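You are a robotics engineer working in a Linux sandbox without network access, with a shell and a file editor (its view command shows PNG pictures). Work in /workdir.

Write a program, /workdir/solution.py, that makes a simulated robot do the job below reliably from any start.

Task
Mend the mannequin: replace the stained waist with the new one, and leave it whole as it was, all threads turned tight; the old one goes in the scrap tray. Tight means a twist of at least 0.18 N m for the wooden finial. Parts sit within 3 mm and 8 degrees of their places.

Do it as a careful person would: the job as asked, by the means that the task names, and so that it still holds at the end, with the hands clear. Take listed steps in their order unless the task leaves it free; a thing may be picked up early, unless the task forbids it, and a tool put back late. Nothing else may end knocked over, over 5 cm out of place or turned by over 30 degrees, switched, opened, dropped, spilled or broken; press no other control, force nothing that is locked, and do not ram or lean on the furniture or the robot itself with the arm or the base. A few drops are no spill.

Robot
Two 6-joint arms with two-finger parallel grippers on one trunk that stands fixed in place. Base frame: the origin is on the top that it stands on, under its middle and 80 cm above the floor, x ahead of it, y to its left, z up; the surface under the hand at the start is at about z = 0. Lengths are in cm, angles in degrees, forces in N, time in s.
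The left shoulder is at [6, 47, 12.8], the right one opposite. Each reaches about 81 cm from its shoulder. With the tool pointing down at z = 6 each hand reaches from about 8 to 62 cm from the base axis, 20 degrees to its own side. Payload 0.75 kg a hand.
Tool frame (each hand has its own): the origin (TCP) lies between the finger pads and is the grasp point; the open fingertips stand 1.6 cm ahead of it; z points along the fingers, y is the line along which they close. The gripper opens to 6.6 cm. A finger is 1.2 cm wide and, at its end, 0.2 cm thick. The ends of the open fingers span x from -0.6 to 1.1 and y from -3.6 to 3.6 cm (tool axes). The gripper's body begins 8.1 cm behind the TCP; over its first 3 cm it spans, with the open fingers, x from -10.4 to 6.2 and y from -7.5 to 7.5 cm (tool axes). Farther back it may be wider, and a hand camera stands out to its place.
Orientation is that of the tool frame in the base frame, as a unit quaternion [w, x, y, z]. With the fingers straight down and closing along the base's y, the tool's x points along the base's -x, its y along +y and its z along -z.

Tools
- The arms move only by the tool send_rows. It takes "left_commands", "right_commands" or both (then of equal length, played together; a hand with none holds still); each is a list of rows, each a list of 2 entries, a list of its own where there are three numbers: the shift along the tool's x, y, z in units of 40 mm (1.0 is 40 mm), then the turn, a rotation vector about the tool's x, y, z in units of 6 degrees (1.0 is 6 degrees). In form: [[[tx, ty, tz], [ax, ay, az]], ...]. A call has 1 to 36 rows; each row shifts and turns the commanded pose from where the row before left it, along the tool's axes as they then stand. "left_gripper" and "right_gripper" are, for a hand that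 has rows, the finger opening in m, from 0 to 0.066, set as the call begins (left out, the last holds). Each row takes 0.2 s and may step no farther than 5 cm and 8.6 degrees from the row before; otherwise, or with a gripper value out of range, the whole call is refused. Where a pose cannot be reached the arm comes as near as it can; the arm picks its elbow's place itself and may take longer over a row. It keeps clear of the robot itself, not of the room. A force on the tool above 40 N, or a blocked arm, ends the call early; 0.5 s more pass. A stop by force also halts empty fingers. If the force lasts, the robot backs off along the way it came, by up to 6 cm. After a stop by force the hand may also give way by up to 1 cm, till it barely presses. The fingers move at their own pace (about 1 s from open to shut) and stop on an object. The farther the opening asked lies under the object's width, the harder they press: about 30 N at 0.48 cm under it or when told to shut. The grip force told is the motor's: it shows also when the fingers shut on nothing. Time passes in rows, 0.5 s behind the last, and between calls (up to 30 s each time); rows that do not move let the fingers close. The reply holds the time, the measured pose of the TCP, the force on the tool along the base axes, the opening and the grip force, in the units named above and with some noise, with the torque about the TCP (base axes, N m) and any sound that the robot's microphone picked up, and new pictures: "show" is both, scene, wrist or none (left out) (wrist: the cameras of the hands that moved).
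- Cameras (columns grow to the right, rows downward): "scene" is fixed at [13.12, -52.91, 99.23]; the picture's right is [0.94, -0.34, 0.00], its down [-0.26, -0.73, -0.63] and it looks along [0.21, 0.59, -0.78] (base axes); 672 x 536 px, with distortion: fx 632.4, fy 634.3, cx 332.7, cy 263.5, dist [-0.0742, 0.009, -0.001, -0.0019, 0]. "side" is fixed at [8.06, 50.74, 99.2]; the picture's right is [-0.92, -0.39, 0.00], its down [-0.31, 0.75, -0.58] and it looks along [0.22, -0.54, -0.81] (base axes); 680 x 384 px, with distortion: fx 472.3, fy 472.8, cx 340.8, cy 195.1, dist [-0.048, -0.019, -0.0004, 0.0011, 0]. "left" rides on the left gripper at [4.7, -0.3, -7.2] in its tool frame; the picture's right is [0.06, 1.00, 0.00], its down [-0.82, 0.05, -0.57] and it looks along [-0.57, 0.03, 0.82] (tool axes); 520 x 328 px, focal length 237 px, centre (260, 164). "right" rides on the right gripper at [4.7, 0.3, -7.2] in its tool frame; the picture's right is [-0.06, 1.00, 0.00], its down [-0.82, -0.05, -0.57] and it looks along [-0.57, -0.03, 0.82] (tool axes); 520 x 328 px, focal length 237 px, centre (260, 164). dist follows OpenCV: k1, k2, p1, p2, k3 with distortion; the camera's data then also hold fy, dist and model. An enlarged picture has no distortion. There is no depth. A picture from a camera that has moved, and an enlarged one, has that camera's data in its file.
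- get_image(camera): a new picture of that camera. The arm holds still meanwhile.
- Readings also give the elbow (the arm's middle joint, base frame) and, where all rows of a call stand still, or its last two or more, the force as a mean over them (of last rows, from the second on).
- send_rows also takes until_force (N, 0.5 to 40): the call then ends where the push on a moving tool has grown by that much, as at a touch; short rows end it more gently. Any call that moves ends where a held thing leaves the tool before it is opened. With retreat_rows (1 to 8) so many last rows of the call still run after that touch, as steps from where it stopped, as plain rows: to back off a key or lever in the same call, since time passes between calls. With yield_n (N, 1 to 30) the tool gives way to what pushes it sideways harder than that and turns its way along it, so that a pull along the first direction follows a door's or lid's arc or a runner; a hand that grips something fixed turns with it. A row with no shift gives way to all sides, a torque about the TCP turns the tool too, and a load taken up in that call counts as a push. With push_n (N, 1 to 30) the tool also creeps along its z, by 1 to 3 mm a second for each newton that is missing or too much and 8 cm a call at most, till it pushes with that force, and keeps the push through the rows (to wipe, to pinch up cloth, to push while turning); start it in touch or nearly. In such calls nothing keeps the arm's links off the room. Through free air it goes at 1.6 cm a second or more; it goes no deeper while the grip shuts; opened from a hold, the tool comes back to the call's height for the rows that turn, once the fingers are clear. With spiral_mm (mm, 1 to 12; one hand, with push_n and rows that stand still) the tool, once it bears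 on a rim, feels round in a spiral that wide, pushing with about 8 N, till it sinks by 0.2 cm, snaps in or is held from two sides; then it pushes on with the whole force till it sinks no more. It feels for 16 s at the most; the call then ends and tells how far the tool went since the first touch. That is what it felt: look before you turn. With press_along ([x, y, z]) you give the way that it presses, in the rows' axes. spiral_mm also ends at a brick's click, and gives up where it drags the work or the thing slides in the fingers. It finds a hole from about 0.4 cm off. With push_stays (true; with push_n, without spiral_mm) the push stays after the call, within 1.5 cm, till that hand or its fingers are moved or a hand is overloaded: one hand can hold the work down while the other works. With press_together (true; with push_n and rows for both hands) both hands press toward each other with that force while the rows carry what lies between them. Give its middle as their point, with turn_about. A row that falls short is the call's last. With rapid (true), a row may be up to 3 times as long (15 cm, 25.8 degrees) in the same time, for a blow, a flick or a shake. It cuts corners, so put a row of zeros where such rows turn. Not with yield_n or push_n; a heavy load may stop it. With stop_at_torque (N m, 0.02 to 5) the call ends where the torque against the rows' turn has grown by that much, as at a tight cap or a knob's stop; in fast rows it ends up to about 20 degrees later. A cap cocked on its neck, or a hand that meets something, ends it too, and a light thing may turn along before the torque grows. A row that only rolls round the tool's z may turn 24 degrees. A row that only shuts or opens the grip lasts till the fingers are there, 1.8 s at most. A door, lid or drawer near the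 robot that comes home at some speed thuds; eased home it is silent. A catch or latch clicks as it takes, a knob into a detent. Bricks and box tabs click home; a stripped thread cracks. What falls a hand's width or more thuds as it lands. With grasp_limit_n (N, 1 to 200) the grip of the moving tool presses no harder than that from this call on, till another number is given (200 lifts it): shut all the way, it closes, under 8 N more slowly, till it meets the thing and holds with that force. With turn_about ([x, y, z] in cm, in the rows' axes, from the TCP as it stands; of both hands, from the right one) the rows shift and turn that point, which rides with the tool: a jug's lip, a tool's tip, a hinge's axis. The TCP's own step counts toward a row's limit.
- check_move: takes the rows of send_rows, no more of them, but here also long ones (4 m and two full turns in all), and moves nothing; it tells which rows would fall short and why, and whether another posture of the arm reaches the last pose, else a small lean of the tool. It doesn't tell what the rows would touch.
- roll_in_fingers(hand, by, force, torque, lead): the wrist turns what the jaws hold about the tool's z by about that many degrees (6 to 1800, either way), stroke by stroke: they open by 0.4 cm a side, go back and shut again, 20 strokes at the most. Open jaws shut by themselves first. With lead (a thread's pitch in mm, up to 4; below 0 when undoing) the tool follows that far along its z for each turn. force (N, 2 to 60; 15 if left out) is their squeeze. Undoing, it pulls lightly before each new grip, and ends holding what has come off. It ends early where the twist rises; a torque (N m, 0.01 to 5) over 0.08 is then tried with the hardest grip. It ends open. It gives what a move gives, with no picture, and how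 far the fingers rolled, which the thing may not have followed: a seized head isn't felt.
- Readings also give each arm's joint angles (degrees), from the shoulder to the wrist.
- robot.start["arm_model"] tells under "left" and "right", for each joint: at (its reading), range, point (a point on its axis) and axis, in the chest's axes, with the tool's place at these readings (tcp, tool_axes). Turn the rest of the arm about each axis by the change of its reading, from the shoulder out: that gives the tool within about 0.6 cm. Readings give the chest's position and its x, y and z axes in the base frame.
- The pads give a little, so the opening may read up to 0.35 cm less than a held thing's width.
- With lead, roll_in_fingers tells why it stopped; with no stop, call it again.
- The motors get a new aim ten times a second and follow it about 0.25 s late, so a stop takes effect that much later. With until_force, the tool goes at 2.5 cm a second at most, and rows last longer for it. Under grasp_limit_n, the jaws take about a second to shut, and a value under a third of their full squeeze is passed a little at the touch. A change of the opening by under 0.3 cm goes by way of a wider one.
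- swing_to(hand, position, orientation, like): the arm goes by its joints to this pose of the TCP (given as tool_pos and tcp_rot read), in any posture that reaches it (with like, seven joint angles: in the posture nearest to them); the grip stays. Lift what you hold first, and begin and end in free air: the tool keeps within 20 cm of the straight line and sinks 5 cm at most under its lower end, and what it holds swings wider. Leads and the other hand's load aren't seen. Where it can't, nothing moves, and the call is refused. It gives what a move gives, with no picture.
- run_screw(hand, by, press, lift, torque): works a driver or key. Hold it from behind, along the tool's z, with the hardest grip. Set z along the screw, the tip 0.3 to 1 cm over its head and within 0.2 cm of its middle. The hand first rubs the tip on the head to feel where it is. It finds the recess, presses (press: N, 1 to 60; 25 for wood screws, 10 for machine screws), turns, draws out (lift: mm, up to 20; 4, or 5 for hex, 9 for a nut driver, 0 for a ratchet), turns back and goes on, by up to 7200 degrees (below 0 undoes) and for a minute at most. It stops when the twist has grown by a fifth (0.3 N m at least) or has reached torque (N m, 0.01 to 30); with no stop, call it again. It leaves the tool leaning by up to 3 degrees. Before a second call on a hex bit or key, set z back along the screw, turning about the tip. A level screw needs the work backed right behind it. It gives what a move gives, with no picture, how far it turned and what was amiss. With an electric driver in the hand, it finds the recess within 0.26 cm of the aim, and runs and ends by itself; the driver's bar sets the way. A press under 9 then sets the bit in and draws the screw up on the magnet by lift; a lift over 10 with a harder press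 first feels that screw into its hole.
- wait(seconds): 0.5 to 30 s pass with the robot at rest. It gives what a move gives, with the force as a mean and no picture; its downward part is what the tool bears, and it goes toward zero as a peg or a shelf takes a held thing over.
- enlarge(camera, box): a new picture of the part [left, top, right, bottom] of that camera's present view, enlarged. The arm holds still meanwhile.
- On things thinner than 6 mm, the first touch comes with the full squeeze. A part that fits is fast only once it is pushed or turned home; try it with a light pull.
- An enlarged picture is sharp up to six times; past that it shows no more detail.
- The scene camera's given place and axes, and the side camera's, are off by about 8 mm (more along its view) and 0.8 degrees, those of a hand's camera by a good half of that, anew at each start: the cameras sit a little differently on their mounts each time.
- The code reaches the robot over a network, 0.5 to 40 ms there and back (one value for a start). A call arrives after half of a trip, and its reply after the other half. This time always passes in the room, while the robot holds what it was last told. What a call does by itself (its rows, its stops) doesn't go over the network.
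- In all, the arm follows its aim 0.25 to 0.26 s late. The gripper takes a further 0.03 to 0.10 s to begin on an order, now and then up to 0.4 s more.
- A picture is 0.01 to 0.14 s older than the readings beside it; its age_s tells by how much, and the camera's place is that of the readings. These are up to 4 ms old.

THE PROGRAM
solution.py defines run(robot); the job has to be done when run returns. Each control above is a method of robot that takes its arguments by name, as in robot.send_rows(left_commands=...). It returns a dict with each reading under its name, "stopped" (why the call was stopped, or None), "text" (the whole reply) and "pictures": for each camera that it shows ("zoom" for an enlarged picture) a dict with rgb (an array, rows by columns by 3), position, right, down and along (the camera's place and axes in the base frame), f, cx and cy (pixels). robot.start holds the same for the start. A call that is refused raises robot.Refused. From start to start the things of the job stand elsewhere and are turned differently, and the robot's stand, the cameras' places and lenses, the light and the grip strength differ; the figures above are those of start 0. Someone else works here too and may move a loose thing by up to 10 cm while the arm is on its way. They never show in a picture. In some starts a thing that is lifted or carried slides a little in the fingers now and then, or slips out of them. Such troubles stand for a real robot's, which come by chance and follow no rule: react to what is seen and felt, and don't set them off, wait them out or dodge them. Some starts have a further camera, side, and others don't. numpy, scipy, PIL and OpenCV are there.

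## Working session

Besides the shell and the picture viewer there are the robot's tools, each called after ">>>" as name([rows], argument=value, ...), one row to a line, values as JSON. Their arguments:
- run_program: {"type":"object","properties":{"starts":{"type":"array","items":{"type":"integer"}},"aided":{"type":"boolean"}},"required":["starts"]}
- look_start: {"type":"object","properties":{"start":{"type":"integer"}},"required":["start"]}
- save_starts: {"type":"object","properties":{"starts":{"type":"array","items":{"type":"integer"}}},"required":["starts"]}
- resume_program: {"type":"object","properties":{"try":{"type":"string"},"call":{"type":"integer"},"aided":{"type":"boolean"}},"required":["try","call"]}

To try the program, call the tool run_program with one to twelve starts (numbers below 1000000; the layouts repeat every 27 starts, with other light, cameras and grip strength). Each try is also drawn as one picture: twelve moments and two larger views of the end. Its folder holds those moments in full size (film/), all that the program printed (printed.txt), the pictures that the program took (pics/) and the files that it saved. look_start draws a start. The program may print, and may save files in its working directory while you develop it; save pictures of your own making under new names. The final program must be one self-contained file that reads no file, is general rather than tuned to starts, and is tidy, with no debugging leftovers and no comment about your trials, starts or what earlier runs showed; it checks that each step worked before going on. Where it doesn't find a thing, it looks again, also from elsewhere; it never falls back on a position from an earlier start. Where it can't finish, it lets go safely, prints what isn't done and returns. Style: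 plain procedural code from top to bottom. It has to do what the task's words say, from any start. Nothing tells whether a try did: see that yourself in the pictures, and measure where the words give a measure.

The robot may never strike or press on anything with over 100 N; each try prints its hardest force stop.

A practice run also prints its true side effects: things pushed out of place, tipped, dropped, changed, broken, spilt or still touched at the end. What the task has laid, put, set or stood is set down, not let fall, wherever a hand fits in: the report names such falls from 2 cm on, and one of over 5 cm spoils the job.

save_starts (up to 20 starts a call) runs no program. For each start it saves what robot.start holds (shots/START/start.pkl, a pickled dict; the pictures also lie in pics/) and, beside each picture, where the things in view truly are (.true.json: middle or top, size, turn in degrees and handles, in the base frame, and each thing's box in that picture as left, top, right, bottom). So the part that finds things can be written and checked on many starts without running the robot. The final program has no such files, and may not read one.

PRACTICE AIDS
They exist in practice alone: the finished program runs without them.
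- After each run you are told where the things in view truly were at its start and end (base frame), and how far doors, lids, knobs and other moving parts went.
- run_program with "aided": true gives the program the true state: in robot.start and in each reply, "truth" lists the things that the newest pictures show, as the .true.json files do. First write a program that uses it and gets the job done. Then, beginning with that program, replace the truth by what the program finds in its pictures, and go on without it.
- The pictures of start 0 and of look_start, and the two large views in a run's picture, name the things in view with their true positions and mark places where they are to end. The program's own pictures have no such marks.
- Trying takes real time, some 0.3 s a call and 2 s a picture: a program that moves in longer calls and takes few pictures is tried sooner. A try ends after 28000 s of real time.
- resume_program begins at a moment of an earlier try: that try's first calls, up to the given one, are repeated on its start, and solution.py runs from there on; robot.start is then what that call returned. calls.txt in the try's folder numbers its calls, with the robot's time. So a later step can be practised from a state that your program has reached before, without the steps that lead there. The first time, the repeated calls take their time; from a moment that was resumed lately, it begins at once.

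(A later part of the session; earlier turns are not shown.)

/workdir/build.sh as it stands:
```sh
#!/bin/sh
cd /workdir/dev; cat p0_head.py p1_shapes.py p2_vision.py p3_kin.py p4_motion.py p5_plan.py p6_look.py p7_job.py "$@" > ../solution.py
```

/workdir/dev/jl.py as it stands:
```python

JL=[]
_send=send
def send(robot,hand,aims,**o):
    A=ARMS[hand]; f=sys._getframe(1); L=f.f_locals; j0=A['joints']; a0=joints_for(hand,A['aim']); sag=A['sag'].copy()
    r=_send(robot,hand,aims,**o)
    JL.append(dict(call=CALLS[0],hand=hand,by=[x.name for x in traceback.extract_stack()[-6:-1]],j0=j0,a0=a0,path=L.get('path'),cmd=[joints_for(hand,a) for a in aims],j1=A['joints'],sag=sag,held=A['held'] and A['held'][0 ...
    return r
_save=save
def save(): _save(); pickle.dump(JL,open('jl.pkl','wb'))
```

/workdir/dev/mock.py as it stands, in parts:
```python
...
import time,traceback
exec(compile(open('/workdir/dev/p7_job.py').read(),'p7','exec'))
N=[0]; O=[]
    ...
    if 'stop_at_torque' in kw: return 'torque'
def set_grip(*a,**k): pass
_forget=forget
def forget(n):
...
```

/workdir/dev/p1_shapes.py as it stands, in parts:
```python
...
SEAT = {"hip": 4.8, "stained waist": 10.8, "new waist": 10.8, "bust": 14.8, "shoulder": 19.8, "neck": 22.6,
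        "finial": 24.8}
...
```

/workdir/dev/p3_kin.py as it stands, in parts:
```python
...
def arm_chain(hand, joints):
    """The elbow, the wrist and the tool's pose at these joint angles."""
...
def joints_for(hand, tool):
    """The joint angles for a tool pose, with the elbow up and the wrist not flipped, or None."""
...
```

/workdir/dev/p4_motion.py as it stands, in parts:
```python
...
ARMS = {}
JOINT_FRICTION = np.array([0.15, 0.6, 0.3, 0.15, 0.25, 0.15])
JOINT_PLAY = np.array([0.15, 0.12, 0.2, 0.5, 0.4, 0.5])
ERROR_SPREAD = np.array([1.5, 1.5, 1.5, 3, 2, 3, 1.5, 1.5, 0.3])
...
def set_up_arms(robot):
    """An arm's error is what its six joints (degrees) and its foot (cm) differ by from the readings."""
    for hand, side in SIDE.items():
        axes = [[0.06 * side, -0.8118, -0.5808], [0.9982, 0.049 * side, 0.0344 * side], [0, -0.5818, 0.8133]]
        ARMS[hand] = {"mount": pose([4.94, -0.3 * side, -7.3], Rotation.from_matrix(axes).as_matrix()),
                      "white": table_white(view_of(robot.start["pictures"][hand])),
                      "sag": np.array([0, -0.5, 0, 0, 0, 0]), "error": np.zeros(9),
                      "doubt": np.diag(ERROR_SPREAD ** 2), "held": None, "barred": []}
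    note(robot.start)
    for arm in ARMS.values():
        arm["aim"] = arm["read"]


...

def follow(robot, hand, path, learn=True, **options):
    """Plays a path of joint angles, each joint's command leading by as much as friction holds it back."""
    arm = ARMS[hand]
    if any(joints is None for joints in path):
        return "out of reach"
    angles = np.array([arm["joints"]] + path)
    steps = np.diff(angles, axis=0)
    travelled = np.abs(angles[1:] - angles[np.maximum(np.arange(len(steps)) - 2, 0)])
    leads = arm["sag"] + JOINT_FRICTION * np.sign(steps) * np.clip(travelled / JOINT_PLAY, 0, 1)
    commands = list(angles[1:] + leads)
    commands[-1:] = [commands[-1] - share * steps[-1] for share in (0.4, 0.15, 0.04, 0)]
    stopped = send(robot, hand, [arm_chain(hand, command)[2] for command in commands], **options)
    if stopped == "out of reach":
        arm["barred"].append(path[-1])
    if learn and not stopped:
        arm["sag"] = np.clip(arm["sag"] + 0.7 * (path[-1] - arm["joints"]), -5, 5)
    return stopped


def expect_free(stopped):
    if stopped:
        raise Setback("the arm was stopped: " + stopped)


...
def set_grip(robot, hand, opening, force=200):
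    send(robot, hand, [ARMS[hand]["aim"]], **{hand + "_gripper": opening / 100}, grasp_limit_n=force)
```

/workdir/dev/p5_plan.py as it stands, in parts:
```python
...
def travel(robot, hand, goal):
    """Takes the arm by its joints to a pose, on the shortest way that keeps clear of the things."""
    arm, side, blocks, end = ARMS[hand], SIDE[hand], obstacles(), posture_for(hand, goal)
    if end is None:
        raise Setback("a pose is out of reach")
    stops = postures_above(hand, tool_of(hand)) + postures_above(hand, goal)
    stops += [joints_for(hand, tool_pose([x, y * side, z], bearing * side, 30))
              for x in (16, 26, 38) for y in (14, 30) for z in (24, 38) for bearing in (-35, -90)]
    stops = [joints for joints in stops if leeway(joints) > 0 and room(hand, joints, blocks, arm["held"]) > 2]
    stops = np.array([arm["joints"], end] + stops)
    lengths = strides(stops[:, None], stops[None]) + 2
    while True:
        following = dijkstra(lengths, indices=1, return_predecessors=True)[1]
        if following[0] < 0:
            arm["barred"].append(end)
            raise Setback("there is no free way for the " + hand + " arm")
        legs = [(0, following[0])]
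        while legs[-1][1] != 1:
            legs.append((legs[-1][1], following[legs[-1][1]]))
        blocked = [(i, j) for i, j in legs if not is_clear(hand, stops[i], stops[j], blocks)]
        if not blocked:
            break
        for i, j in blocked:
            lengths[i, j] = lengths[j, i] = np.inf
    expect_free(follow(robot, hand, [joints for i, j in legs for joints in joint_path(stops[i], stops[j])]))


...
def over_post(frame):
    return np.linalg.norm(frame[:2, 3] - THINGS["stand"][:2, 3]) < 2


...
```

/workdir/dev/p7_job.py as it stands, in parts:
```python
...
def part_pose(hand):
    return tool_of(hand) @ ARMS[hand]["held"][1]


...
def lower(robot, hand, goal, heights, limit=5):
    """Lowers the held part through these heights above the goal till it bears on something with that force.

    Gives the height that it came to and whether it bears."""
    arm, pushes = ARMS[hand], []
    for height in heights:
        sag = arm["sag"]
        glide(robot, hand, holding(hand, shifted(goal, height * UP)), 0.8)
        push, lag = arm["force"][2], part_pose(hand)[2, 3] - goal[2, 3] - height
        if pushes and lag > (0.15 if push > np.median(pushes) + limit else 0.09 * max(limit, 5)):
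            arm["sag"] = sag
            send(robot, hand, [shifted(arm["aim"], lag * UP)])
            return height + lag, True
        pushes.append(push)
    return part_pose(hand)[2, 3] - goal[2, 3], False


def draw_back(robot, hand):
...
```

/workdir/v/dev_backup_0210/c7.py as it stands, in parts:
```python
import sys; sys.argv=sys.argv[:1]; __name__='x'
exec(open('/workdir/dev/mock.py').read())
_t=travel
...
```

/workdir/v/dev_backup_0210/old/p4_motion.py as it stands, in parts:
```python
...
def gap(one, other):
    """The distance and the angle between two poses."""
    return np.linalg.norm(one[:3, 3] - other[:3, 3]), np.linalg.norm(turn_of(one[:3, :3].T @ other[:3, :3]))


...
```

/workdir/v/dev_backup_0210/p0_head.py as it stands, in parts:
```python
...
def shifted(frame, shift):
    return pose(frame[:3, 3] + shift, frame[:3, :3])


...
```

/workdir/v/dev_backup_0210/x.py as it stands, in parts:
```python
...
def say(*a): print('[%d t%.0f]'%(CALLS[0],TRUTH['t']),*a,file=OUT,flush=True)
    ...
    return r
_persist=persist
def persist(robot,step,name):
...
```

```bash
cd /workdir; cp -r dev v/dev_backup_0350; python3 - <<'EOF'
import re
def sub(f,a,b):
    s=open(f).read(); assert s.count(a)==1,(f,a,s.count(a)); open(f,'w').write(s.replace(a,b))
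sub('dev/p4_motion.py','''JOINT_FRICTION =''','''USUAL_SAG = np.array([0, -0.5, 0, 0, 0, 0])
JOINT_FRICTION =''')
sub('dev/p4_motion.py','''"sag": np.array([0, -0.5, 0, 0, 0, 0]), "error": np.zeros(9),
                      "doubt": np.diag(ERROR_SPREAD ** 2), "held": None, "barred": []}''','''"sag": USUAL_SAG, "error": np.zeros(9), "doubt": np.diag(ERROR_SPREAD ** 2),
                      "held": None, "barred": []}''')
sub('dev/p4_motion.py','''def follow(robot''','''def check_aim(hand):
    """In free air the command lies close to the reading; if it seems not to, the robot has changed it by itself."""
    arm = ARMS[hand]
    aimed = joints_for(hand, arm["aim"])
    if aimed is None or np.abs(aimed - arm["joints"] - USUAL_SAG).max() > 2.5:
        arm["aim"], arm["sag"] = arm_chain(hand, arm["joints"] + USUAL_SAG)[2], USUAL_SAG


def follow(robot''')
sub('dev/p5_plan.py','''    expect_free(follow(robot, hand, [joints for i, j in legs''','''    check_aim(hand)
    expect_free(follow(robot, hand, [joints for i, j in legs''')
sub('dev/p7_job.py','''    Gives the height that it came to and whether it bears."""''','''    Sideways it gives way to the post. Gives the height that it came to and whether it bears."""''')
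sub('dev/p7_job.py','''        pushes.append(push)
''','''        pushes.append(push)
        if over_post(goal) and goal[2, 3] + height < SEAT["finial"]:
            goal = shifted(goal, (part_pose(hand) - goal)[:3, 3] * [0.6, 0.6, 0])
''')
sub('dev/mock.py','def set_grip(*a,**k): pass','def set_grip(*a,**k): pass\ndef check_aim(*a): pass')
sub('dev/x.py',"_persist=persist","""_check_aim=check_aim
def check_aim(hand):
    A=ARMS[hand]; a=A['aim']; _check_aim(hand)
    if a is not A['aim']: say('RESYNC',hand,gap(a,A['aim']))
_persist=persist""")
EOF
cat dev/p2_vision.py
```

```text
# ---------------------------------------------------------------- pictures

PLANES = np.float32([[0.35, 1, 1], [0.45, 0, -1], [0.2, -1, 0]])


def view_of(picture):
    """A picture with its camera's data and its logarithmic planes: light, red less blue, red less green."""
    frame = pose(picture["position"], np.stack([picture[k] for k in ("right", "down", "along")], 1))
    frame[:3, :3] = Rotation.from_matrix(frame[:3, :3]).as_matrix()
    rgb = picture["rgb"].astype(np.float32) + 20
    return {"frame": frame, "f": np.array([picture["f"], picture.get("fy", picture["f"])]),
            "centre": np.array([picture["cx"], picture["cy"]]) - 0.5, "dist": picture.get("dist", np.zeros(5)),
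            "rgb": rgb, "planes": np.log(rgb) @ PLANES, "size": np.array(rgb.shape[1::-1])}


def project(view, points):
    local = (np.asarray(points, float) - view["frame"][:3, 3]) @ view["frame"][:3, :3]
    flat = np.clip(local[..., :2] / np.maximum(local[..., 2:], 0.1), -1.6, 1.6)
    if np.any(view["dist"]):
        k1, k2, p1, p2, _ = view["dist"]
        x, y = flat[..., 0], flat[..., 1]
        r2 = np.minimum(x * x + y * y, 1.2)
        scale = 1 + k1 * r2 + k2 * r2 * r2
        flat = np.stack([x * scale + 2 * p1 * x * y + p2 * (r2 + 2 * x * x),
                         y * scale + 2 * p2 * x * y + p1 * (r2 + 2 * y * y)], -1)
    return view["centre"] + view["f"] * flat


def in_picture(view, pixels, margin=2):
    return np.all((pixels > margin) & (pixels < view["size"] - 1 - margin), -1)


def sample(image, pixels):
    """The image's values at a two-dimensional array of pixel positions."""
    return cv2.remap(image, pixels.astype(np.float32), None, cv2.INTER_LINEAR,
                     borderMode=cv2.BORDER_REPLICATE)


def pixels_per_cm(view, point):
    return view["f"][0] / max(1.0, (point - view["frame"][:3, 3]) @ view["frame"][:3, 2])


# ---------------------------------------------------------------- what a shape looks like

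def surface(shape, level, angle):
    """Points on a stack of rings; level counts the rings from the foot, angle goes round."""
    rings = shape["rings"]
    z, a, b, bulge = (np.interp(level, np.arange(len(rings)), column) for column in rings.T)
    x, y = np.cos(angle), np.sin(angle)
    return np.stack(np.broadcast_arrays(a * x, b * y + bulge * np.abs(y), z), -1)


def skin(shape):
    """Points all round the rings of a shape."""
    return surface(shape, np.arange(len(shape["rings"]))[:, None], np.radians(np.arange(0, 360, 15))).reshape(-1, 3)


def facing(shape, level, angle, eye):
    """The cosine between the surface's normal and the line of sight."""
    point = surface(shape, level, angle)
    normal = np.cross(surface(shape, level, angle + 1e-3) - point, surface(shape, level + 1e-3, angle) - point)
    return np.sum(unit(normal * 1e6) * unit(eye - point), -1)


def contains(shape, points, margin):
    z, a, b, bulge = shape["rings"].T
    height = points[..., 2]
    x = points[..., 0] / np.maximum(np.interp(height, z, a) - margin, 1e-3)
    depth = np.interp(height, z, b) + np.sign(points[..., 1]) * np.interp(height, z, bulge)
    y = points[..., 1] / np.maximum(depth - margin, 1e-3)
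    return (height > z[0] + margin) & (height < z[-1] - margin) & (x * x + y * y < 1)


def ring_marks(shape, eye, spacing):
    """Level, angle, direction (0 upward, 1 round) and kind of the lines that show on a shape."""
    rings, marks = shape["rings"], []
    last = len(rings) - 1
    count = int(np.clip(2 * np.pi * rings[:, 1:3].mean() / spacing, 24, 120))
    angles = (np.arange(count) + 0.5) * 2 * np.pi / count
    for band in range(last):
        count = max(1, int(np.linalg.norm(rings[band + 1, :3] - rings[band, :3]) / spacing))
        levels = band + (np.arange(count) + 0.5) / count
        cosine = facing(shape, levels[:, None], angles[None], eye)
        following = np.roll(cosine, -1, 1)
        for i, j in zip(*np.nonzero(cosine * following < 0)):
            share = cosine[i, j] / (cosine[i, j] - following[i, j])
            marks.append((levels[i], angles[j] + share * (angles[1] - angles[0]), 0, EDGE))
        for seam, kind in shape.get("seams", ()):
            shown = facing(shape, levels, np.radians(seam), eye) > 0.3
            marks += [(level, np.radians(seam), 0, kind) for level in levels[shown]]
    for ring in range(last + 1):
        below = facing(shape, ring - 0.01, angles, eye) > 0 if ring else np.full(len(angles), eye[2] < rings[0, 0])
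        above = (facing(shape, ring + 0.01, angles, eye) > 0 if ring < last
                 else np.full(len(angles), eye[2] > rings[-1, 0]))
        every = max(1, int(rings[:, 1:3].mean() / max(rings[ring, 1:3].mean(), 0.1)))
        marks += [(ring, angle, 1, EDGE) for angle in angles[below != above][::every]]
        if ring in (0, last):
            marks += [(ring, angle, 1, CREASE) for angle in angles[below & above][::every]]
    return np.array(marks, float).reshape(-1, 4)


def along_line(start, end, spacing):
    start, end = np.array(start, float), np.array(end, float)
    count = max(2, int(np.linalg.norm(end - start) / spacing))
    points = start + ((np.arange(count) + 0.5) / count)[:, None] * (end - start)
    return points, np.tile(unit(end - start), (count, 1))


def shape_lines(shape, eye, spacing):
    """Points, directions and kinds of the lines on a shape, in its own frame, seen from the eye."""
    pieces = []
    if "rings" in shape:
        level, angle, around, kind = ring_marks(shape, eye, spacing).T
        points = surface(shape, level, angle)
        ahead = surface(shape, level + 1e-3 * (1 - around), angle + 1e-3 * around)
        pieces.append((points, unit((ahead - points) * 1e3), kind))
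    for start, end, one_side, other_side in shape.get("edges", ()):
        sight = unit(eye - np.array(start))
        shown = [sight @ side > 0.02 for side in (one_side, other_side)]
        if any(shown):
            points, directions = along_line(start, end, spacing / 2)
            pieces.append((points, directions, np.full(len(points), CREASE if all(shown) else EDGE)))
    if not pieces:
        return np.zeros((0, 3)), np.zeros((0, 3)), np.zeros(0)
    return tuple(np.concatenate(column) for column in zip(*pieces))


def hidden(points, eye, screens):
    """Which points lie behind one of the screens, each a shape with its pose."""
    reach = np.linalg.norm(eye - points, axis=1)
    steps = np.geomspace(0.12, np.minimum(0.95 * reach, 45), 48).T
    rays = points[:, None] + steps[..., None] * unit(eye - points)[:, None]
    result = np.zeros(len(points), bool)
    for shape, frame in screens:
        if "rings" in shape:
            result |= contains(shape, carry(inverse(frame), rays), 0.03).any(1)
        elif "opening" in shape:
            x, y, z = np.moveaxis(carry(inverse(frame), rays), -1, 0)
            back, out = FINGERTIP + 0.1 - z, np.abs(y) - shape["opening"] / 2
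            result |= ((back > 0) & (np.abs(x) < 0.8 + 0.45 * back) & (out > 0) & (out < 0.6 + 0.5 * back)).any(1)
    return result


def body_lines(view, body, frame, others=(), spacing=None):
    """The visible lines of a body (shapes with their poses in it), in the body's frame."""
    eye = view["frame"][:3, 3]
    own = [(shape, frame @ place) for shape, place in body]
    spacing = spacing or max(0.1, 5 / pixels_per_cm(view, own[-1][1][:3, 3]))
    points, directions, kinds, owners = [], [], [], []
    for index, (shape, place) in enumerate(body):
        point, direction, kind = shape_lines(shape, carry(inverse(frame @ place), eye), spacing)
        points.append(carry(place, point))
        directions.append(direction @ place[:3, :3].T)
        kinds.append(kind)
        owners.append(np.full(len(kind), index))
    points, directions, kinds, owners = map(np.concatenate, (points, directions, kinds, owners))
    placed = carry(frame, points)
    keep = in_picture(view, project(view, placed), 4)
    keep &= np.abs(np.sum(directions @ frame[:3, :3].T * unit(placed - eye), 1)) < 0.97
    keep[keep] = ~hidden(placed[keep], eye, own + list(others))
    return points[keep], directions[keep], kinds[keep].astype(int), owners[keep]


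def line_pixels(view, frame, points, directions):
    pixels = project(view, carry(frame, points))
    tangents = unit(project(view, carry(frame, points + 0.01 * directions)) - pixels)
    return pixels, tangents


def line_evidence(view, pixels, tangents, kinds, scale, reach):
    """How strongly (0 to 1) each line shows at each half-pixel offset across it."""
    widths = {SEAM: max(1.3, 0.075 * scale), TAPE: max(1.6, 0.19 * scale)}
    pad = max(12, int(2 * max(widths.values())) + 5)
    offsets = np.arange(-2 * reach - pad, 2 * reach + pad + 1) / 2
    normals = tangents[:, ::-1] * [1, -1]
    grid = pixels[:, None] + offsets[None, :, None] * normals[:, None]
    profile = sum(sample(view["rgb"], grid + k * tangents[:, None]) for k in (-2, -1, 0, 1, 2)) / 5
    profile = cv2.GaussianBlur(profile, (7, 1), 1.0)
    rise = (np.roll(profile, -2, 1) - np.roll(profile, 2, 1)) / cv2.GaussianBlur(profile, (41, 1), 9.0)
    rise, profile = np.linalg.norm(rise @ PLANES * [1, 1.6, 1.6], axis=-1), np.log(profile) @ PLANES
    strength = rise / np.where(kinds == CREASE, 0.08, 0.11)[:, None]
    for kind, limit in ((SEAM, 0.07), (TAPE, 0.45)):
        flank = int(round(2 * widths[kind]))
        light = cv2.blur(profile[..., 0], (flank // 4 * 2 + 1, 1))
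        left, right = np.roll(light, flank, 1) - light, np.roll(light, -flank, 1) - light
        dip = np.minimum((left + right) / 2, 1.6 * np.minimum(left, right))
        strength = np.where((kinds == kind)[:, None], np.maximum(dip, 0) / limit, strength)
    strength = np.where(in_picture(view, grid, 1), strength, 0)
    return offsets[pad:-pad], normals, strength[:, pad:-pad]


def line_peaks(offsets, strength):
    """The four best places of each line, to a fraction of a pixel, and their worth."""
    left, middle, right = strength[:, :-2], strength[:, 1:-1], strength[:, 2:]
    peak = np.where((middle > left) & (middle >= right), middle, 0)
    shift = np.clip(0.25 * (left - right) / np.minimum(left - 2 * middle + right, -1e-6), -0.25, 0.25)
    best = np.argsort(-peak, 1)[:, :4]
    peak = np.take_along_axis(peak, best, 1)
    return np.take_along_axis(offsets[1:-1] + shift, best, 1), peak ** 2 / (1 + peak ** 2)


def refine(views, body, frame, prior, spread, pivot, others=(), reaches=(8, 5, 3)):
    """Draws the body's lines onto those in the views; gives the pose, the share of lines met and the covariance.

    The pose is held to the prior by the spread (cm and degrees) about the pivot, a point of the body."""
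    for reach in reaches:
        centre = carry(frame, pivot)
        slopes, places, worth, noise = [], [], [], []
        for view in views:
            points, directions, kinds, _ = body_lines(view, body, frame, others)
            if len(points) < 8:
                continue
            scale = pixels_per_cm(view, carry(frame, points.mean(0)))
            pixels, tangents = line_pixels(view, frame, points, directions)
            offsets, normals, strength = line_evidence(view, pixels, tangents, kinds, scale, reach + 1)
            place, value = line_peaks(offsets, strength)
            moved = [project(view, carry(stepped(frame, 0.01 * axis, centre), points)) for axis in np.eye(6)]
            slopes.append(np.stack([np.sum((m - pixels) * normals, 1) / 0.01 for m in moved], 1))
            places.append(place)
            worth.append(value)
            noise.append(np.full(len(points), 0.45 + 0.012 * scale))
        if not slopes:
            return frame, 0.0, None
        slopes, places, worth, noise = map(np.concatenate, (slopes, places, worth, noise))
        away = np.concatenate([centre - carry(prior, pivot), turn_of(frame[:3, :3] @ prior[:3, :3].T)])
        stiffness, step = np.diag(1 / np.square(spread)), np.zeros(6)
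        for width in np.geomspace(reach / 2, reach / 6, 7):
            width = np.maximum(width, noise)
            misses = places - (slopes @ step)[:, None]
            votes = worth * np.exp(-0.5 * (misses / width[:, None]) ** 2)
            total = votes.sum(1) + 1e-9
            weights = total / (total + 0.25) / (3 * width) ** 2
            pull = slopes.T @ (weights * (votes * misses).sum(1) / total) - stiffness @ (away + step)
            covariance = np.linalg.inv(slopes.T @ (weights[:, None] * slopes) + stiffness)
            step += covariance @ pull
        frame = stepped(frame, step, centre)
    misses = places - (slopes @ step)[:, None]
    return frame, float((worth * np.exp(-0.5 * (misses / (1.5 * noise[:, None])) ** 2)).max(1).mean()), covariance


def table_white(view):
    """The colour of the bare table top, as this camera shows it."""
    x, y = np.meshgrid(np.arange(8.0, 56), np.arange(-60.0, 60))
    pixels = project(view, np.stack([x, y, 0 * x], -1))
    values = sample(view["planes"], pixels)[in_picture(view, pixels)]
    values = values[values[:, 0] > np.percentile(values[:, 0], 45)]
    return np.median(values[values[:, 0] <= np.percentile(values[:, 0], 85)], 0)


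def colour_map(view, colour):
    """How well (0 to 1) each pixel has this colour."""
    values = cv2.GaussianBlur(view["planes"], (0, 0), 0.8) - view["white"]
    low, high = np.array(COLOURS[colour], np.float32).T
    inside = np.minimum(values - low, high - values) / np.float32([0.3, 0.06, 0.04]) + 0.5
    return np.clip(inside.min(-1), 0, 1).astype(np.float32)


def line_maps(view, scale, kinds):
    """For each kind of line and each of eight directions, how strongly it shows at each pixel."""
    def slope(image, dx, dy):
        return cv2.Sobel(image, cv2.CV_32F, dx, dy, ksize=3, scale=1 / (8 if dx + dy == 1 else 4))

    maps = {}
    for kind in kinds:
        blur = {SEAM: max(0.8, 0.045 * scale), TAPE: max(1.0, 0.1 * scale)}.get(kind, max(0.8, 0.03 * scale))
        image = cv2.GaussianBlur(view["planes"] * np.float32([1, 1.6, 1.6]), (0, 0), blur)
        size = np.hypot(blur, 0.7)
        if kind == EDGE:
            gx, gy = slope(image, 1, 0), slope(image, 0, 1)
            xx, xy, yy = (np.sum(product, -1) for product in (gx * gx, gx * gy, gy * gy))
        else:
            gx, gy, xx, xy, yy = (slope(image[..., 0], *order) for order in ((1, 0), (0, 1), (2, 0), (1, 1), (0, 2)))
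        for direction in range(8):
            c, s = float(np.cos(direction * np.pi / 8)), float(np.sin(direction * np.pi / 8))
            across, along = s * s * xx - 2 * s * c * xy + c * c * yy, c * c * xx + 2 * s * c * xy + s * s * yy
            if kind == EDGE:
                strength = (np.sqrt(np.abs(across)) - 1.5 * np.sqrt(np.abs(along))) * size / 0.035
            else:
                strength = (across - np.abs(along)) * size ** 2 - np.abs(c * gy - s * gx) * size
                strength /= 0.025 if kind == SEAM else 0.2
            strength = np.maximum(strength, 0).astype(np.float32) ** 2
            maps[kind, direction] = strength / (1 + strength)
    return maps


def body_patches(view, body, frame, others):
    """Points spread over the visible surface of a body, in its frame, and their colours."""
    eye, points, colours = view["frame"][:3, 3], [np.zeros((0, 3))], []
    angles = np.arange(0.2, 6.3, 0.45)
    for shape, place in body:
        if "rings" in shape and "colour" in shape:
            rings = shape["rings"]
            heights = np.linspace(rings[0, 0], rings[-1, 0], 7)[1:-1:2]
            level, angle = np.meshgrid(np.interp(heights, rings[:, 0], np.arange(len(rings))), angles)
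            shown = facing(shape, level, angle, carry(inverse(frame @ place), eye)) > 0.25
            found = [surface(shape, level[shown], angle[shown])]
            for end, sign in ((0, -1), (len(rings) - 1, 1)):
                if "seams" in shape and sign * (carry(inverse(frame @ place), eye)[2] - rings[end, 0]) > 3:
                    found.append(surface(shape, end, angles) * [0.75, 0.75, 1])
            points.append(carry(place, np.concatenate(found)))
            colours += [shape["colour"]] * len(points[-1])
    points = np.concatenate(points)
    keep = ~hidden(carry(frame, points), eye, [(shape, frame @ place) for shape, place in body] + list(others))
    return points[keep], np.array(colours)[keep]


def search(view, body, priors, spread, pivot, others=(), tries=40):
    """Slides the body over the whole range of each prior; gives the best poses with their priors."""
    scale = pixels_per_cm(view, carry(priors[0], pivot))
    sets = [body_lines(view, body, prior, others) for prior in priors]
    extent = max([np.ptp(lines[0], axis=0).max() for lines in sets if len(lines[0])], default=0)
    if extent == 0:
        return []
    shrink = min(1.0, 70 / (extent * scale))
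    reach = int(np.clip(3 * max(spread[:3]) * scale * shrink, 4, 60))
    cell = int(round(2 / shrink)) | 1
    size = tuple(int(n) for n in np.round(view["size"] * shrink))
    ratio = np.array(size) / view["size"]

    def coarse(image, widen):
        image = cv2.dilate(image, np.ones((cell, cell))) if widen else image
        image = cv2.resize(image, size, interpolation=cv2.INTER_AREA)
        if widen:
            image = cv2.GaussianBlur(image, (0, 0), 0.7) - 0.6 * cv2.GaussianBlur(image, (0, 0), 6)
        return cv2.copyMakeBorder(image, *[2 * reach + 1] * 4, cv2.BORDER_CONSTANT, value=0 if widen else 0.3)

    kinds = {EDGE} | {kind for lines in sets for kind in lines[2] if kind != CREASE}
    maps = {key: coarse(image, True) for key, image in line_maps(view, scale, kinds).items()}
    maps.update({(colour, 0): 0.5 * coarse(colour_map(view, colour), False)
                 for colour in {shape["colour"] for shape, _ in body if "colour" in shape}})
    shifts = np.arange(-reach, reach + 1)
    shifts = np.stack(np.meshgrid(shifts, shifts), -1) / (scale * shrink) @ view["frame"][:3, :2].T
    generator, found = np.random.default_rng(0), []
    for prior, (points, directions, kinds, _) in zip(priors, sets):
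        if len(points) < 20:
            continue
        chosen = generator.permutation(len(points))[:200]
        points, directions, kinds = points[chosen], directions[chosen], np.where(kinds == CREASE, EDGE, kinds)[chosen]
        patches, colours = body_patches(view, body, prior, others)
        weights = np.r_[np.full(len(points), 1 / len(points)), np.full(len(patches), 1 / max(1, len(patches)))]
        for attempt in range(tries):
            step = generator.normal(size=6) * spread * (attempt > 0)
            step[:3] = (step[:3] @ view["frame"][:3, 2]) * view["frame"][:3, 2]
            frame = stepped(prior, step, carry(prior, pivot))
            pixels, tangents = line_pixels(view, frame, points, directions)
            keys = list(zip(kinds, np.round(np.arctan2(*tangents.T[::-1]) * 8 / np.pi).astype(int) % 8))
            keys += [(colour, 0) for colour in colours]
            pixels = np.concatenate([pixels, project(view, carry(frame, patches))])
            cells = np.round((pixels + 0.5) * ratio - 0.5).astype(int) + reach + 1
            cells = np.clip(cells, 0, np.array(size) + 2 * reach + 1)
            score = np.sum(((shifts + step[:3]) / spread[:3]) ** 2, -1) + np.sum((step[3:] / spread[3:]) ** 2)
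            score *= -0.006
            for key, (u, v), weight in zip(keys, cells, weights):
                score += weight * maps[key][v:v + 2 * reach + 1, u:u + 2 * reach + 1]
            best = np.unravel_index(np.argmax(score), score.shape)
            found.append((score[best], shifted(frame, shifts[best]), prior))
    found.sort(key=lambda entry: -entry[0])
    return [(frame, prior, 1 / shrink) for _, frame, prior in found]


def locate(views, body, priors, spread, pivot, others=(), tries=40, rivals=3):
    """The pose of the body that suits the views best, near one of the priors, with its score and covariance."""
    spread, pivot, best, started = np.array(spread, float), np.array(pivot, float), (priors[0], 0.0, None), []
    probes = pivot + 3 * np.r_[np.eye(3), -np.eye(3)]
    for frame, prior, cell in search(views[0], body, priors, spread, pivot, others, tries):
        if any(np.abs(carry(frame, probes) - carry(other, probes)).max() < 0.5 for other in started):
            continue
        started.append(frame)
        reaches = (int(2.5 * cell) + 4, int(1.5 * cell) + 3, int(0.7 * cell) + 3, 3)
        best = max(best, refine(views, body, frame, prior, spread, pivot, others, reaches), key=lambda fit: fit[1])
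        if len(started) == rivals:
            break
    return best
```

```bash
cd /workdir; ./build.sh x.py jl.py; python3 -c "import ast;ast.parse(open('solution.py').read())"; awk 'length>120' dev/p[0-7]*.py
```

```text
(no output)
```

>>> run_program(starts=[136,122,138,145,127,143], aided=true)

```text
start 136: the program ran to its end; ended at 1432 s after 728 calls; force stops 0; side effects: none; picture: runs/026_start136/film.png
truly, at the start (base frame, cm): mannequin stand middle [20.9, -5.8, 13.0], turned -63.0 degrees; hip section middle [20.9, -5.8, 7.8], turned -63.0 degrees; waist middle [39.3, -7.9, 2.0], turned -3.0 degrees; bust section middle [20.7, -5.9, 17.3], turned -63.0 degrees; shoulder section middle [20.9, -5.8, 21.2], turned -63.0 degrees; neck section middle [20.9, -5.8, 23.7], turned -63.0 degrees; wooden finial middle [20.9, -5.8, 26.5], turned -63.0 degrees; stained waist middle [20.9, -5.8, 12.8], turned -63.0 degrees; scrap tray top [36.0, 18.0, 0.4], turned -90.0 degrees; yellow tailor chalk middle [37.6, -56.2, 0.4], turned -70.0 degrees; green tape measure middle [25.6, -61.0, 0.2], its own corners [[21.7, -54.7, 0.0], [27.1, -51.8, 0.0], [25.3, -52.3, 0.0], [19.9, -55.3, 0.0]], 97% lying open; curved ruler middle [47.7, 42.6, 0.1], turned -97.0 degrees; pattern weight middle [38.0, -68.0, 2.0], turned -90.0 degrees; spare part board middle [36.0, -25.0, 0.7], turned -90.0 degrees; scrap tray middle [36.0, 18.0, 1.5], turned -90.0 degrees; pattern weight middle [40.0, -76.5, 2.0], turned -90.0 degrees
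truly, at the end (base frame, cm): mannequin stand middle [21.0, -5.8, 13.0], turned -64.0 degrees; hip section middle [21.0, -5.8, 7.8], turned -64.0 degrees; waist middle [21.1, -5.8, 12.8], turned -63.0 degrees; bust section middle [20.8, -6.0, 17.3], turned -63.0 degrees; shoulder section middle [21.0, -5.8, 21.2], turned -64.0 degrees; neck section middle [21.0, -5.9, 23.7], turned -64.0 degrees; wooden finial middle [21.0, -5.8, 26.5], turned 74.0 degrees; stained waist middle [36.8, 18.2, 2.4], turned -90.0 degrees; scrap tray top [36.0, 17.9, 0.4], turned -90.0 degrees; yellow tailor chalk middle [37.6, -56.2, 0.4], turned -70.0 degrees; pattern weight middle [38.0, -68.0, 2.0], turned -90.0 degrees; curved ruler middle [47.7, 42.6, 0.1], turned -97.0 degrees; pattern weight middle [51.0, -75.0, 2.0], turned -90.0 degrees; pattern weight middle [40.0, -76.5, 2.0], turned -90.0 degrees; green tape measure middle [25.6, -61.0, 0.2], its own corners [[21.7, -54.7, 0.0], [27.1, -51.8, 0.0], [25.3, -52.3, 0.0], [19.9, -55.3, 0.0]], 97% lying open; spare part board middle [36.0, -25.0, 0.7], turned -90.0 degrees
The mannequin is mended.
1 | setbacks: | something is in the way of the new waist

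start 122: the program ran to its end; ended at 1338 s after 698 calls; force stops 0; side effects: none; picture: runs/026_start122/film.png
truly, at the start (base frame, cm): mannequin stand middle [32.0, -4.0, 13.0], turned -90.0 degrees; hip section middle [32.0, -4.0, 7.8], turned -90.0 degrees; waist middle [31.3, -15.0, 2.0], turned 0.0 degrees; bust section middle [31.8, -4.0, 17.3], turned -90.0 degrees; shoulder section middle [32.0, -4.0, 21.2], turned -90.0 degrees; neck section middle [32.0, -4.0, 23.7], turned -90.0 degrees; wooden finial middle [32.0, -4.0, 26.5], turned -90.0 degrees; stained waist middle [32.0, -4.0, 12.8], turned -90.0 degrees; scrap tray top [35.3, 17.9, 0.4], turned -91.0 degrees; yellow tailor chalk middle [37.6, -56.2, 0.4], turned -70.0 degrees; curved ruler middle [47.7, 42.6, 0.1], turned -97.0 degrees; green tape measure middle [25.6, -61.0, 0.2], its own corners [[21.7, -54.7, 0.0], [27.1, -51.8, 0.0], [25.3, -52.3, 0.0], [19.9, -55.3, 0.0]], 97% lying open; pattern weight middle [38.0, -68.0, 2.0], turned -90.0 degrees; spare part board middle [36.2, -24.8, 0.7], turned -92.0 degrees; scrap tray middle [35.3, 17.9, 1.5], turned -91.0 degrees; pattern weight middle [40.0, -76.5, 2.0], turned -90.0 degrees
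truly, at the end (base frame, cm): mannequin stand middle [32.0, -4.0, 13.0], turned -90.0 degrees; hip section middle [32.0, -3.9, 7.8], turned -91.0 degrees; waist middle [32.1, -4.0, 12.8], turned -90.0 degrees; bust section middle [31.8, -3.9, 17.3], turned -91.0 degrees; shoulder section middle [32.0, -3.9, 21.2], turned -91.0 degrees; neck section middle [32.0, -4.0, 23.7], turned -91.0 degrees; wooden finial middle [32.0, -4.0, 26.5], turned 37.0 degrees; stained waist middle [35.3, 17.9, 2.4], turned -1.0 degrees; scrap tray top [35.4, 17.7, 0.4], turned -92.0 degrees; yellow tailor chalk middle [37.6, -56.2, 0.4], turned -70.0 degrees; pattern weight middle [38.0, -68.0, 2.0], turned -90.0 degrees; curved ruler middle [47.7, 42.6, 0.1], turned -97.0 degrees; pattern weight middle [51.0, -75.0, 2.0], turned -90.0 degrees; pattern weight middle [40.0, -76.5, 2.0], turned -90.0 degrees; green tape measure middle [25.6, -61.0, 0.2], its own corners [[21.7, -54.7, 0.0], [27.1, -51.8, 0.0], [25.3, -52.3, 0.0], [19.9, -55.3, 0.0]], 97% lying open; spare part board middle [36.2, -24.8, 0.7], turned -92.0 degrees
The mannequin is mended.
0 | setbacks:

start 138: the program ran to its end; ended at 1334 s after 695 calls; force stops 0; side effects: none; picture: runs/026_start138/film.png
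truly, at the start (base frame, cm): mannequin stand middle [20.8, -7.8, 13.0], turned -77.0 degrees; hip section middle [20.8, -7.8, 7.8], turned -77.0 degrees; waist middle [39.0, -1.2, 2.0], turned -108.0 degrees; bust section middle [20.6, -7.9, 17.3], turned -77.0 degrees; shoulder section middle [20.8, -7.8, 21.2], turned -77.0 degrees; neck section middle [20.8, -7.8, 23.7], turned -77.0 degrees; wooden finial middle [20.8, -7.8, 26.5], turned -77.0 degrees; stained waist middle [20.8, -7.8, 12.8], turned -77.0 degrees; scrap tray top [34.4, 17.7, 0.4], turned -91.0 degrees; yellow tailor chalk middle [37.6, -56.2, 0.4], turned -70.0 degrees; green tape measure middle [25.6, -61.0, 0.2], its own corners [[21.7, -54.7, 0.0], [27.1, -51.8, 0.0], [25.3, -52.3, 0.0], [19.9, -55.3, 0.0]], 97% lying open; curved ruler middle [47.7, 42.6, 0.1], turned -97.0 degrees; pattern weight middle [38.0, -68.0, 2.0], turned -90.0 degrees; spare part board middle [36.6, -25.5, 0.7], turned -90.0 degrees; scrap tray middle [34.4, 17.7, 1.5], turned -91.0 degrees; pattern weight middle [40.0, -76.5, 2.0], turned -90.0 degrees
truly, at the end (base frame, cm): mannequin stand middle [20.8, -7.9, 13.0], turned -77.0 degrees; hip section middle [20.9, -7.9, 7.8], turned -76.0 degrees; waist middle [20.8, -7.9, 12.8], turned -73.0 degrees; bust section middle [20.7, -7.9, 17.3], turned -77.0 degrees; shoulder section middle [20.9, -7.9, 21.2], turned -76.0 degrees; neck section middle [20.9, -7.9, 23.7], turned -77.0 degrees; wooden finial middle [20.8, -7.9, 26.5], turned 124.0 degrees; stained waist middle [35.3, 17.8, 2.4], turned 178.0 degrees; scrap tray top [34.6, 17.6, 0.4], turned -91.0 degrees; yellow tailor chalk middle [37.6, -56.2, 0.4], turned -70.0 degrees; pattern weight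 middle [38.0, -68.0, 2.0], turned -90.0 degrees; curved ruler middle [47.7, 42.6, 0.1], turned -97.0 degrees; pattern weight middle [51.0, -75.0, 2.0], turned -90.0 degrees; pattern weight middle [40.0, -76.5, 2.0], turned -90.0 degrees; green tape measure middle [25.6, -61.0, 0.2], its own corners [[21.7, -54.7, 0.0], [27.1, -51.8, 0.0], [25.3, -52.3, 0.0], [19.9, -55.3, 0.0]], 97% lying open; spare part board middle [36.6, -25.5, 0.7], turned -90.0 degrees
The mannequin is mended.
0 | setbacks:

start 145: the program ran to its end; ended at 1331 s after 692 calls; force stops 0; side effects: none; picture: runs/026_start145/film.png
truly, at the start (base frame, cm): mannequin stand middle [31.4, 5.6, 13.0], turned -87.0 degrees; hip section middle [31.4, 5.6, 7.8], turned -87.0 degrees; waist middle [34.8, -17.3, 2.9], turned 79.0 degrees; bust section middle [31.2, 5.5, 17.3], turned -87.0 degrees; shoulder section middle [31.4, 5.6, 21.2], turned -87.0 degrees; neck section middle [31.4, 5.6, 23.7], turned -87.0 degrees; wooden finial middle [31.4, 5.6, 26.5], turned -87.0 degrees; stained waist middle [31.4, 5.6, 12.8], turned -87.0 degrees; scrap tray top [36.0, 28.0, 0.4], turned -90.0 degrees; green tape measure middle [25.6, -51.0, 0.2], its own corners [[21.7, -44.7, 0.0], [27.1, -41.8, 0.0], [25.3, -42.3, 0.0], [19.9, -45.3, 0.0]], 97% lying open; yellow tailor chalk middle [37.6, -46.2, 0.4], turned -70.0 degrees; pattern weight middle [38.0, -58.0, 2.0], turned -90.0 degrees; curved ruler middle [47.7, 52.6, 0.1], turned -97.0 degrees; scrap tray middle [36.0, 28.0, 1.5], turned -90.0 degrees; pattern weight middle [40.0, -66.5, 2.0], turned -90.0 degrees; pattern weight middle [51.0, -65.0, 2.0], turned -90.0 degrees
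truly, at the end (base frame, cm): mannequin stand middle [31.4, 5.5, 13.0], turned -88.0 degrees; hip section middle [31.4, 5.6, 7.8], turned -88.0 degrees; waist middle [31.4, 5.5, 12.8], turned -88.0 degrees; bust section middle [31.2, 5.5, 17.3], turned -88.0 degrees; shoulder section middle [31.4, 5.5, 21.2], turned -87.0 degrees; neck section middle [31.4, 5.5, 23.7], turned -88.0 degrees; wooden finial middle [31.4, 5.5, 26.5], turned 72.0 degrees; stained waist middle [36.7, 28.4, 2.4], turned 30.0 degrees; scrap tray top [36.1, 28.0, 0.4], turned -90.0 degrees; curved ruler middle [47.7, 52.6, 0.1], turned -97.0 degrees; pattern weight middle [38.0, -58.0, 2.0], turned -90.0 degrees; pattern weight middle [40.0, -66.5, 2.0], turned -90.0 degrees; pattern weight middle [51.0, -65.0, 2.0], turned -90.0 degrees; yellow tailor chalk middle [37.6, -46.2, 0.4], turned -70.0 degrees; green tape measure middle [25.6, -51.0, 0.2], its own corners [[21.7, -44.7, 0.0], [27.1, -41.8, 0.0], [25.3, -42.3, 0.0], [19.9, -45.3, 0.0]], 97% lying open; scrap tray middle [36.1, 28.0, 1.5], turned -90.0 degrees
The mannequin is mended.
0 | setbacks:

start 127: the program ran to its end; ended at 1318 s after 692 calls; force stops 0; side effects: none; picture: runs/026_start127/film.png
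truly, at the start (base frame, cm): mannequin stand middle [21.3, -6.9, 13.0], turned -109.0 degrees; hip section middle [21.3, -6.9, 7.8], turned -109.0 degrees; waist middle [49.2, -7.5, 2.0], turned 119.0 degrees; bust section middle [21.0, -6.8, 17.3], turned -109.0 degrees; shoulder section middle [21.3, -6.9, 21.2], turned -109.0 degrees; neck section middle [21.3, -6.9, 23.7], turned -109.0 degrees; wooden finial middle [21.3, -6.9, 26.5], turned -109.0 degrees; stained waist middle [21.3, -6.9, 12.8], turned -109.0 degrees; scrap tray top [36.0, 18.0, 0.4], turned -90.0 degrees; yellow tailor chalk middle [37.6, -56.2, 0.4], turned -70.0 degrees; green tape measure middle [25.6, -61.0, 0.2], its own corners [[21.7, -54.7, 0.0], [27.1, -51.8, 0.0], [25.3, -52.3, 0.0], [19.9, -55.3, 0.0]], 97% lying open; curved ruler middle [47.7, 42.6, 0.1], turned -97.0 degrees; pattern weight middle [38.0, -68.0, 2.0], turned -90.0 degrees; spare part board middle [36.0, -25.0, 0.7], turned -90.0 degrees; scrap tray middle [36.0, 18.0, 1.5], turned -90.0 degrees; pattern weight middle [40.0, -76.5, 2.0], turned -90.0 degrees
truly, at the end (base frame, cm): mannequin stand middle [21.3, -6.9, 13.0], turned -109.0 degrees; hip section middle [21.3, -6.9, 7.8], turned -109.0 degrees; waist middle [21.3, -6.9, 12.8], turned -110.0 degrees; bust section middle [21.1, -6.7, 17.3], turned -112.0 degrees; shoulder section middle [21.3, -6.8, 21.2], turned -109.0 degrees; neck section middle [21.3, -6.9, 23.7], turned -109.0 degrees; wooden finial middle [21.3, -6.9, 26.5], turned -170.0 degrees; stained waist middle [36.2, 18.3, 2.4], turned 1.0 degrees; scrap tray top [36.1, 17.9, 0.4], turned -90.0 degrees; yellow tailor chalk middle [37.6, -56.2, 0.4], turned -70.0 degrees; pattern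 weight middle [38.0, -68.0, 2.0], turned -90.0 degrees; curved ruler middle [47.7, 42.6, 0.1], turned -97.0 degrees; pattern weight middle [51.0, -75.0, 2.0], turned -90.0 degrees; pattern weight middle [40.0, -76.5, 2.0], turned -90.0 degrees; green tape measure middle [25.6, -61.0, 0.2], its own corners [[21.7, -54.7, 0.0], [27.1, -51.8, 0.0], [25.3, -52.3, 0.0], [19.9, -55.3, 0.0]], 97% lying open; spare part board middle [36.0, -25.0, 0.7], turned -90.0 degrees
The mannequin is mended.
1 | setbacks: | no pose to look from is within reach

start 143: the program ran to its end; ended at 1341 s after 702 calls; force stops 0; side effects: none; picture: runs/026_start143/film.png
truly, at the start (base frame, cm): mannequin stand middle [28.2, -4.5, 13.0], turned -87.0 degrees; hip section middle [28.2, -4.5, 7.8], turned -87.0 degrees; waist middle [25.9, -21.4, 2.0], turned 102.0 degrees; bust section middle [27.9, -4.5, 17.3], turned -87.0 degrees; shoulder section middle [28.2, -4.5, 21.2], turned -87.0 degrees; neck section middle [28.2, -4.5, 23.7], turned -87.0 degrees; wooden finial middle [28.2, -4.5, 26.5], turned -87.0 degrees; stained waist middle [28.2, -4.5, 12.8], turned -87.0 degrees; scrap tray top [36.0, 18.0, 0.4], turned -90.0 degrees; yellow tailor chalk middle [37.6, -56.2, 0.4], turned -70.0 degrees; curved ruler middle [47.7, 42.6, 0.1], turned -97.0 degrees; green tape measure middle [25.6, -61.0, 0.2], its own corners [[21.7, -54.7, 0.0], [27.1, -51.8, 0.0], [25.3, -52.3, 0.0], [19.9, -55.3, 0.0]], 97% lying open; pattern weight middle [38.0, -68.0, 2.0], turned -90.0 degrees; spare part board middle [36.0, -25.0, 0.7], turned -90.0 degrees; scrap tray middle [36.0, 18.0, 1.5], turned -90.0 degrees; pattern weight middle [40.0, -76.5, 2.0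], turned -90.0 degrees
truly, at the end (base frame, cm): mannequin stand middle [28.2, -4.4, 13.0], turned -87.0 degrees; hip section middle [28.2, -4.4, 7.8], turned -87.0 degrees; waist middle [28.2, -4.4, 12.8], turned -87.0 degrees; bust section middle [28.0, -4.4, 17.3], turned -87.0 degrees; shoulder section middle [28.2, -4.4, 21.2], turned -88.0 degrees; neck section middle [28.2, -4.4, 23.7], turned -88.0 degrees; wooden finial middle [28.2, -4.4, 26.5], turned 42.0 degrees; stained waist middle [36.4, 18.3, 2.4], turned 1.0 degrees; scrap tray top [36.0, 18.0, 0.4], turned -90.0 degrees; yellow tailor chalk middle [37.6, -56.2, 0.4], turned -70.0 degrees; pattern weight middle [38.0, -68.0, 2.0], turned -90.0 degrees; curved ruler middle [47.7, 42.6, 0.1], turned -97.0 degrees; pattern weight middle [51.0, -75.0, 2.0], turned -90.0 degrees; pattern weight middle [40.0, -76.5, 2.0], turned -90.0 degrees; green tape measure middle [25.6, -61.0, 0.2], its own corners [[21.7, -54.7, 0.0], [27.1, -51.8, 0.0], [25.3, -52.3, 0.0], [19.9, -55.3, 0.0]], 97% lying open; spare part board middle [36.0, -25.0, 0.7], turned -90.0 degrees
The mannequin is mended.
0 | setbacks:
```

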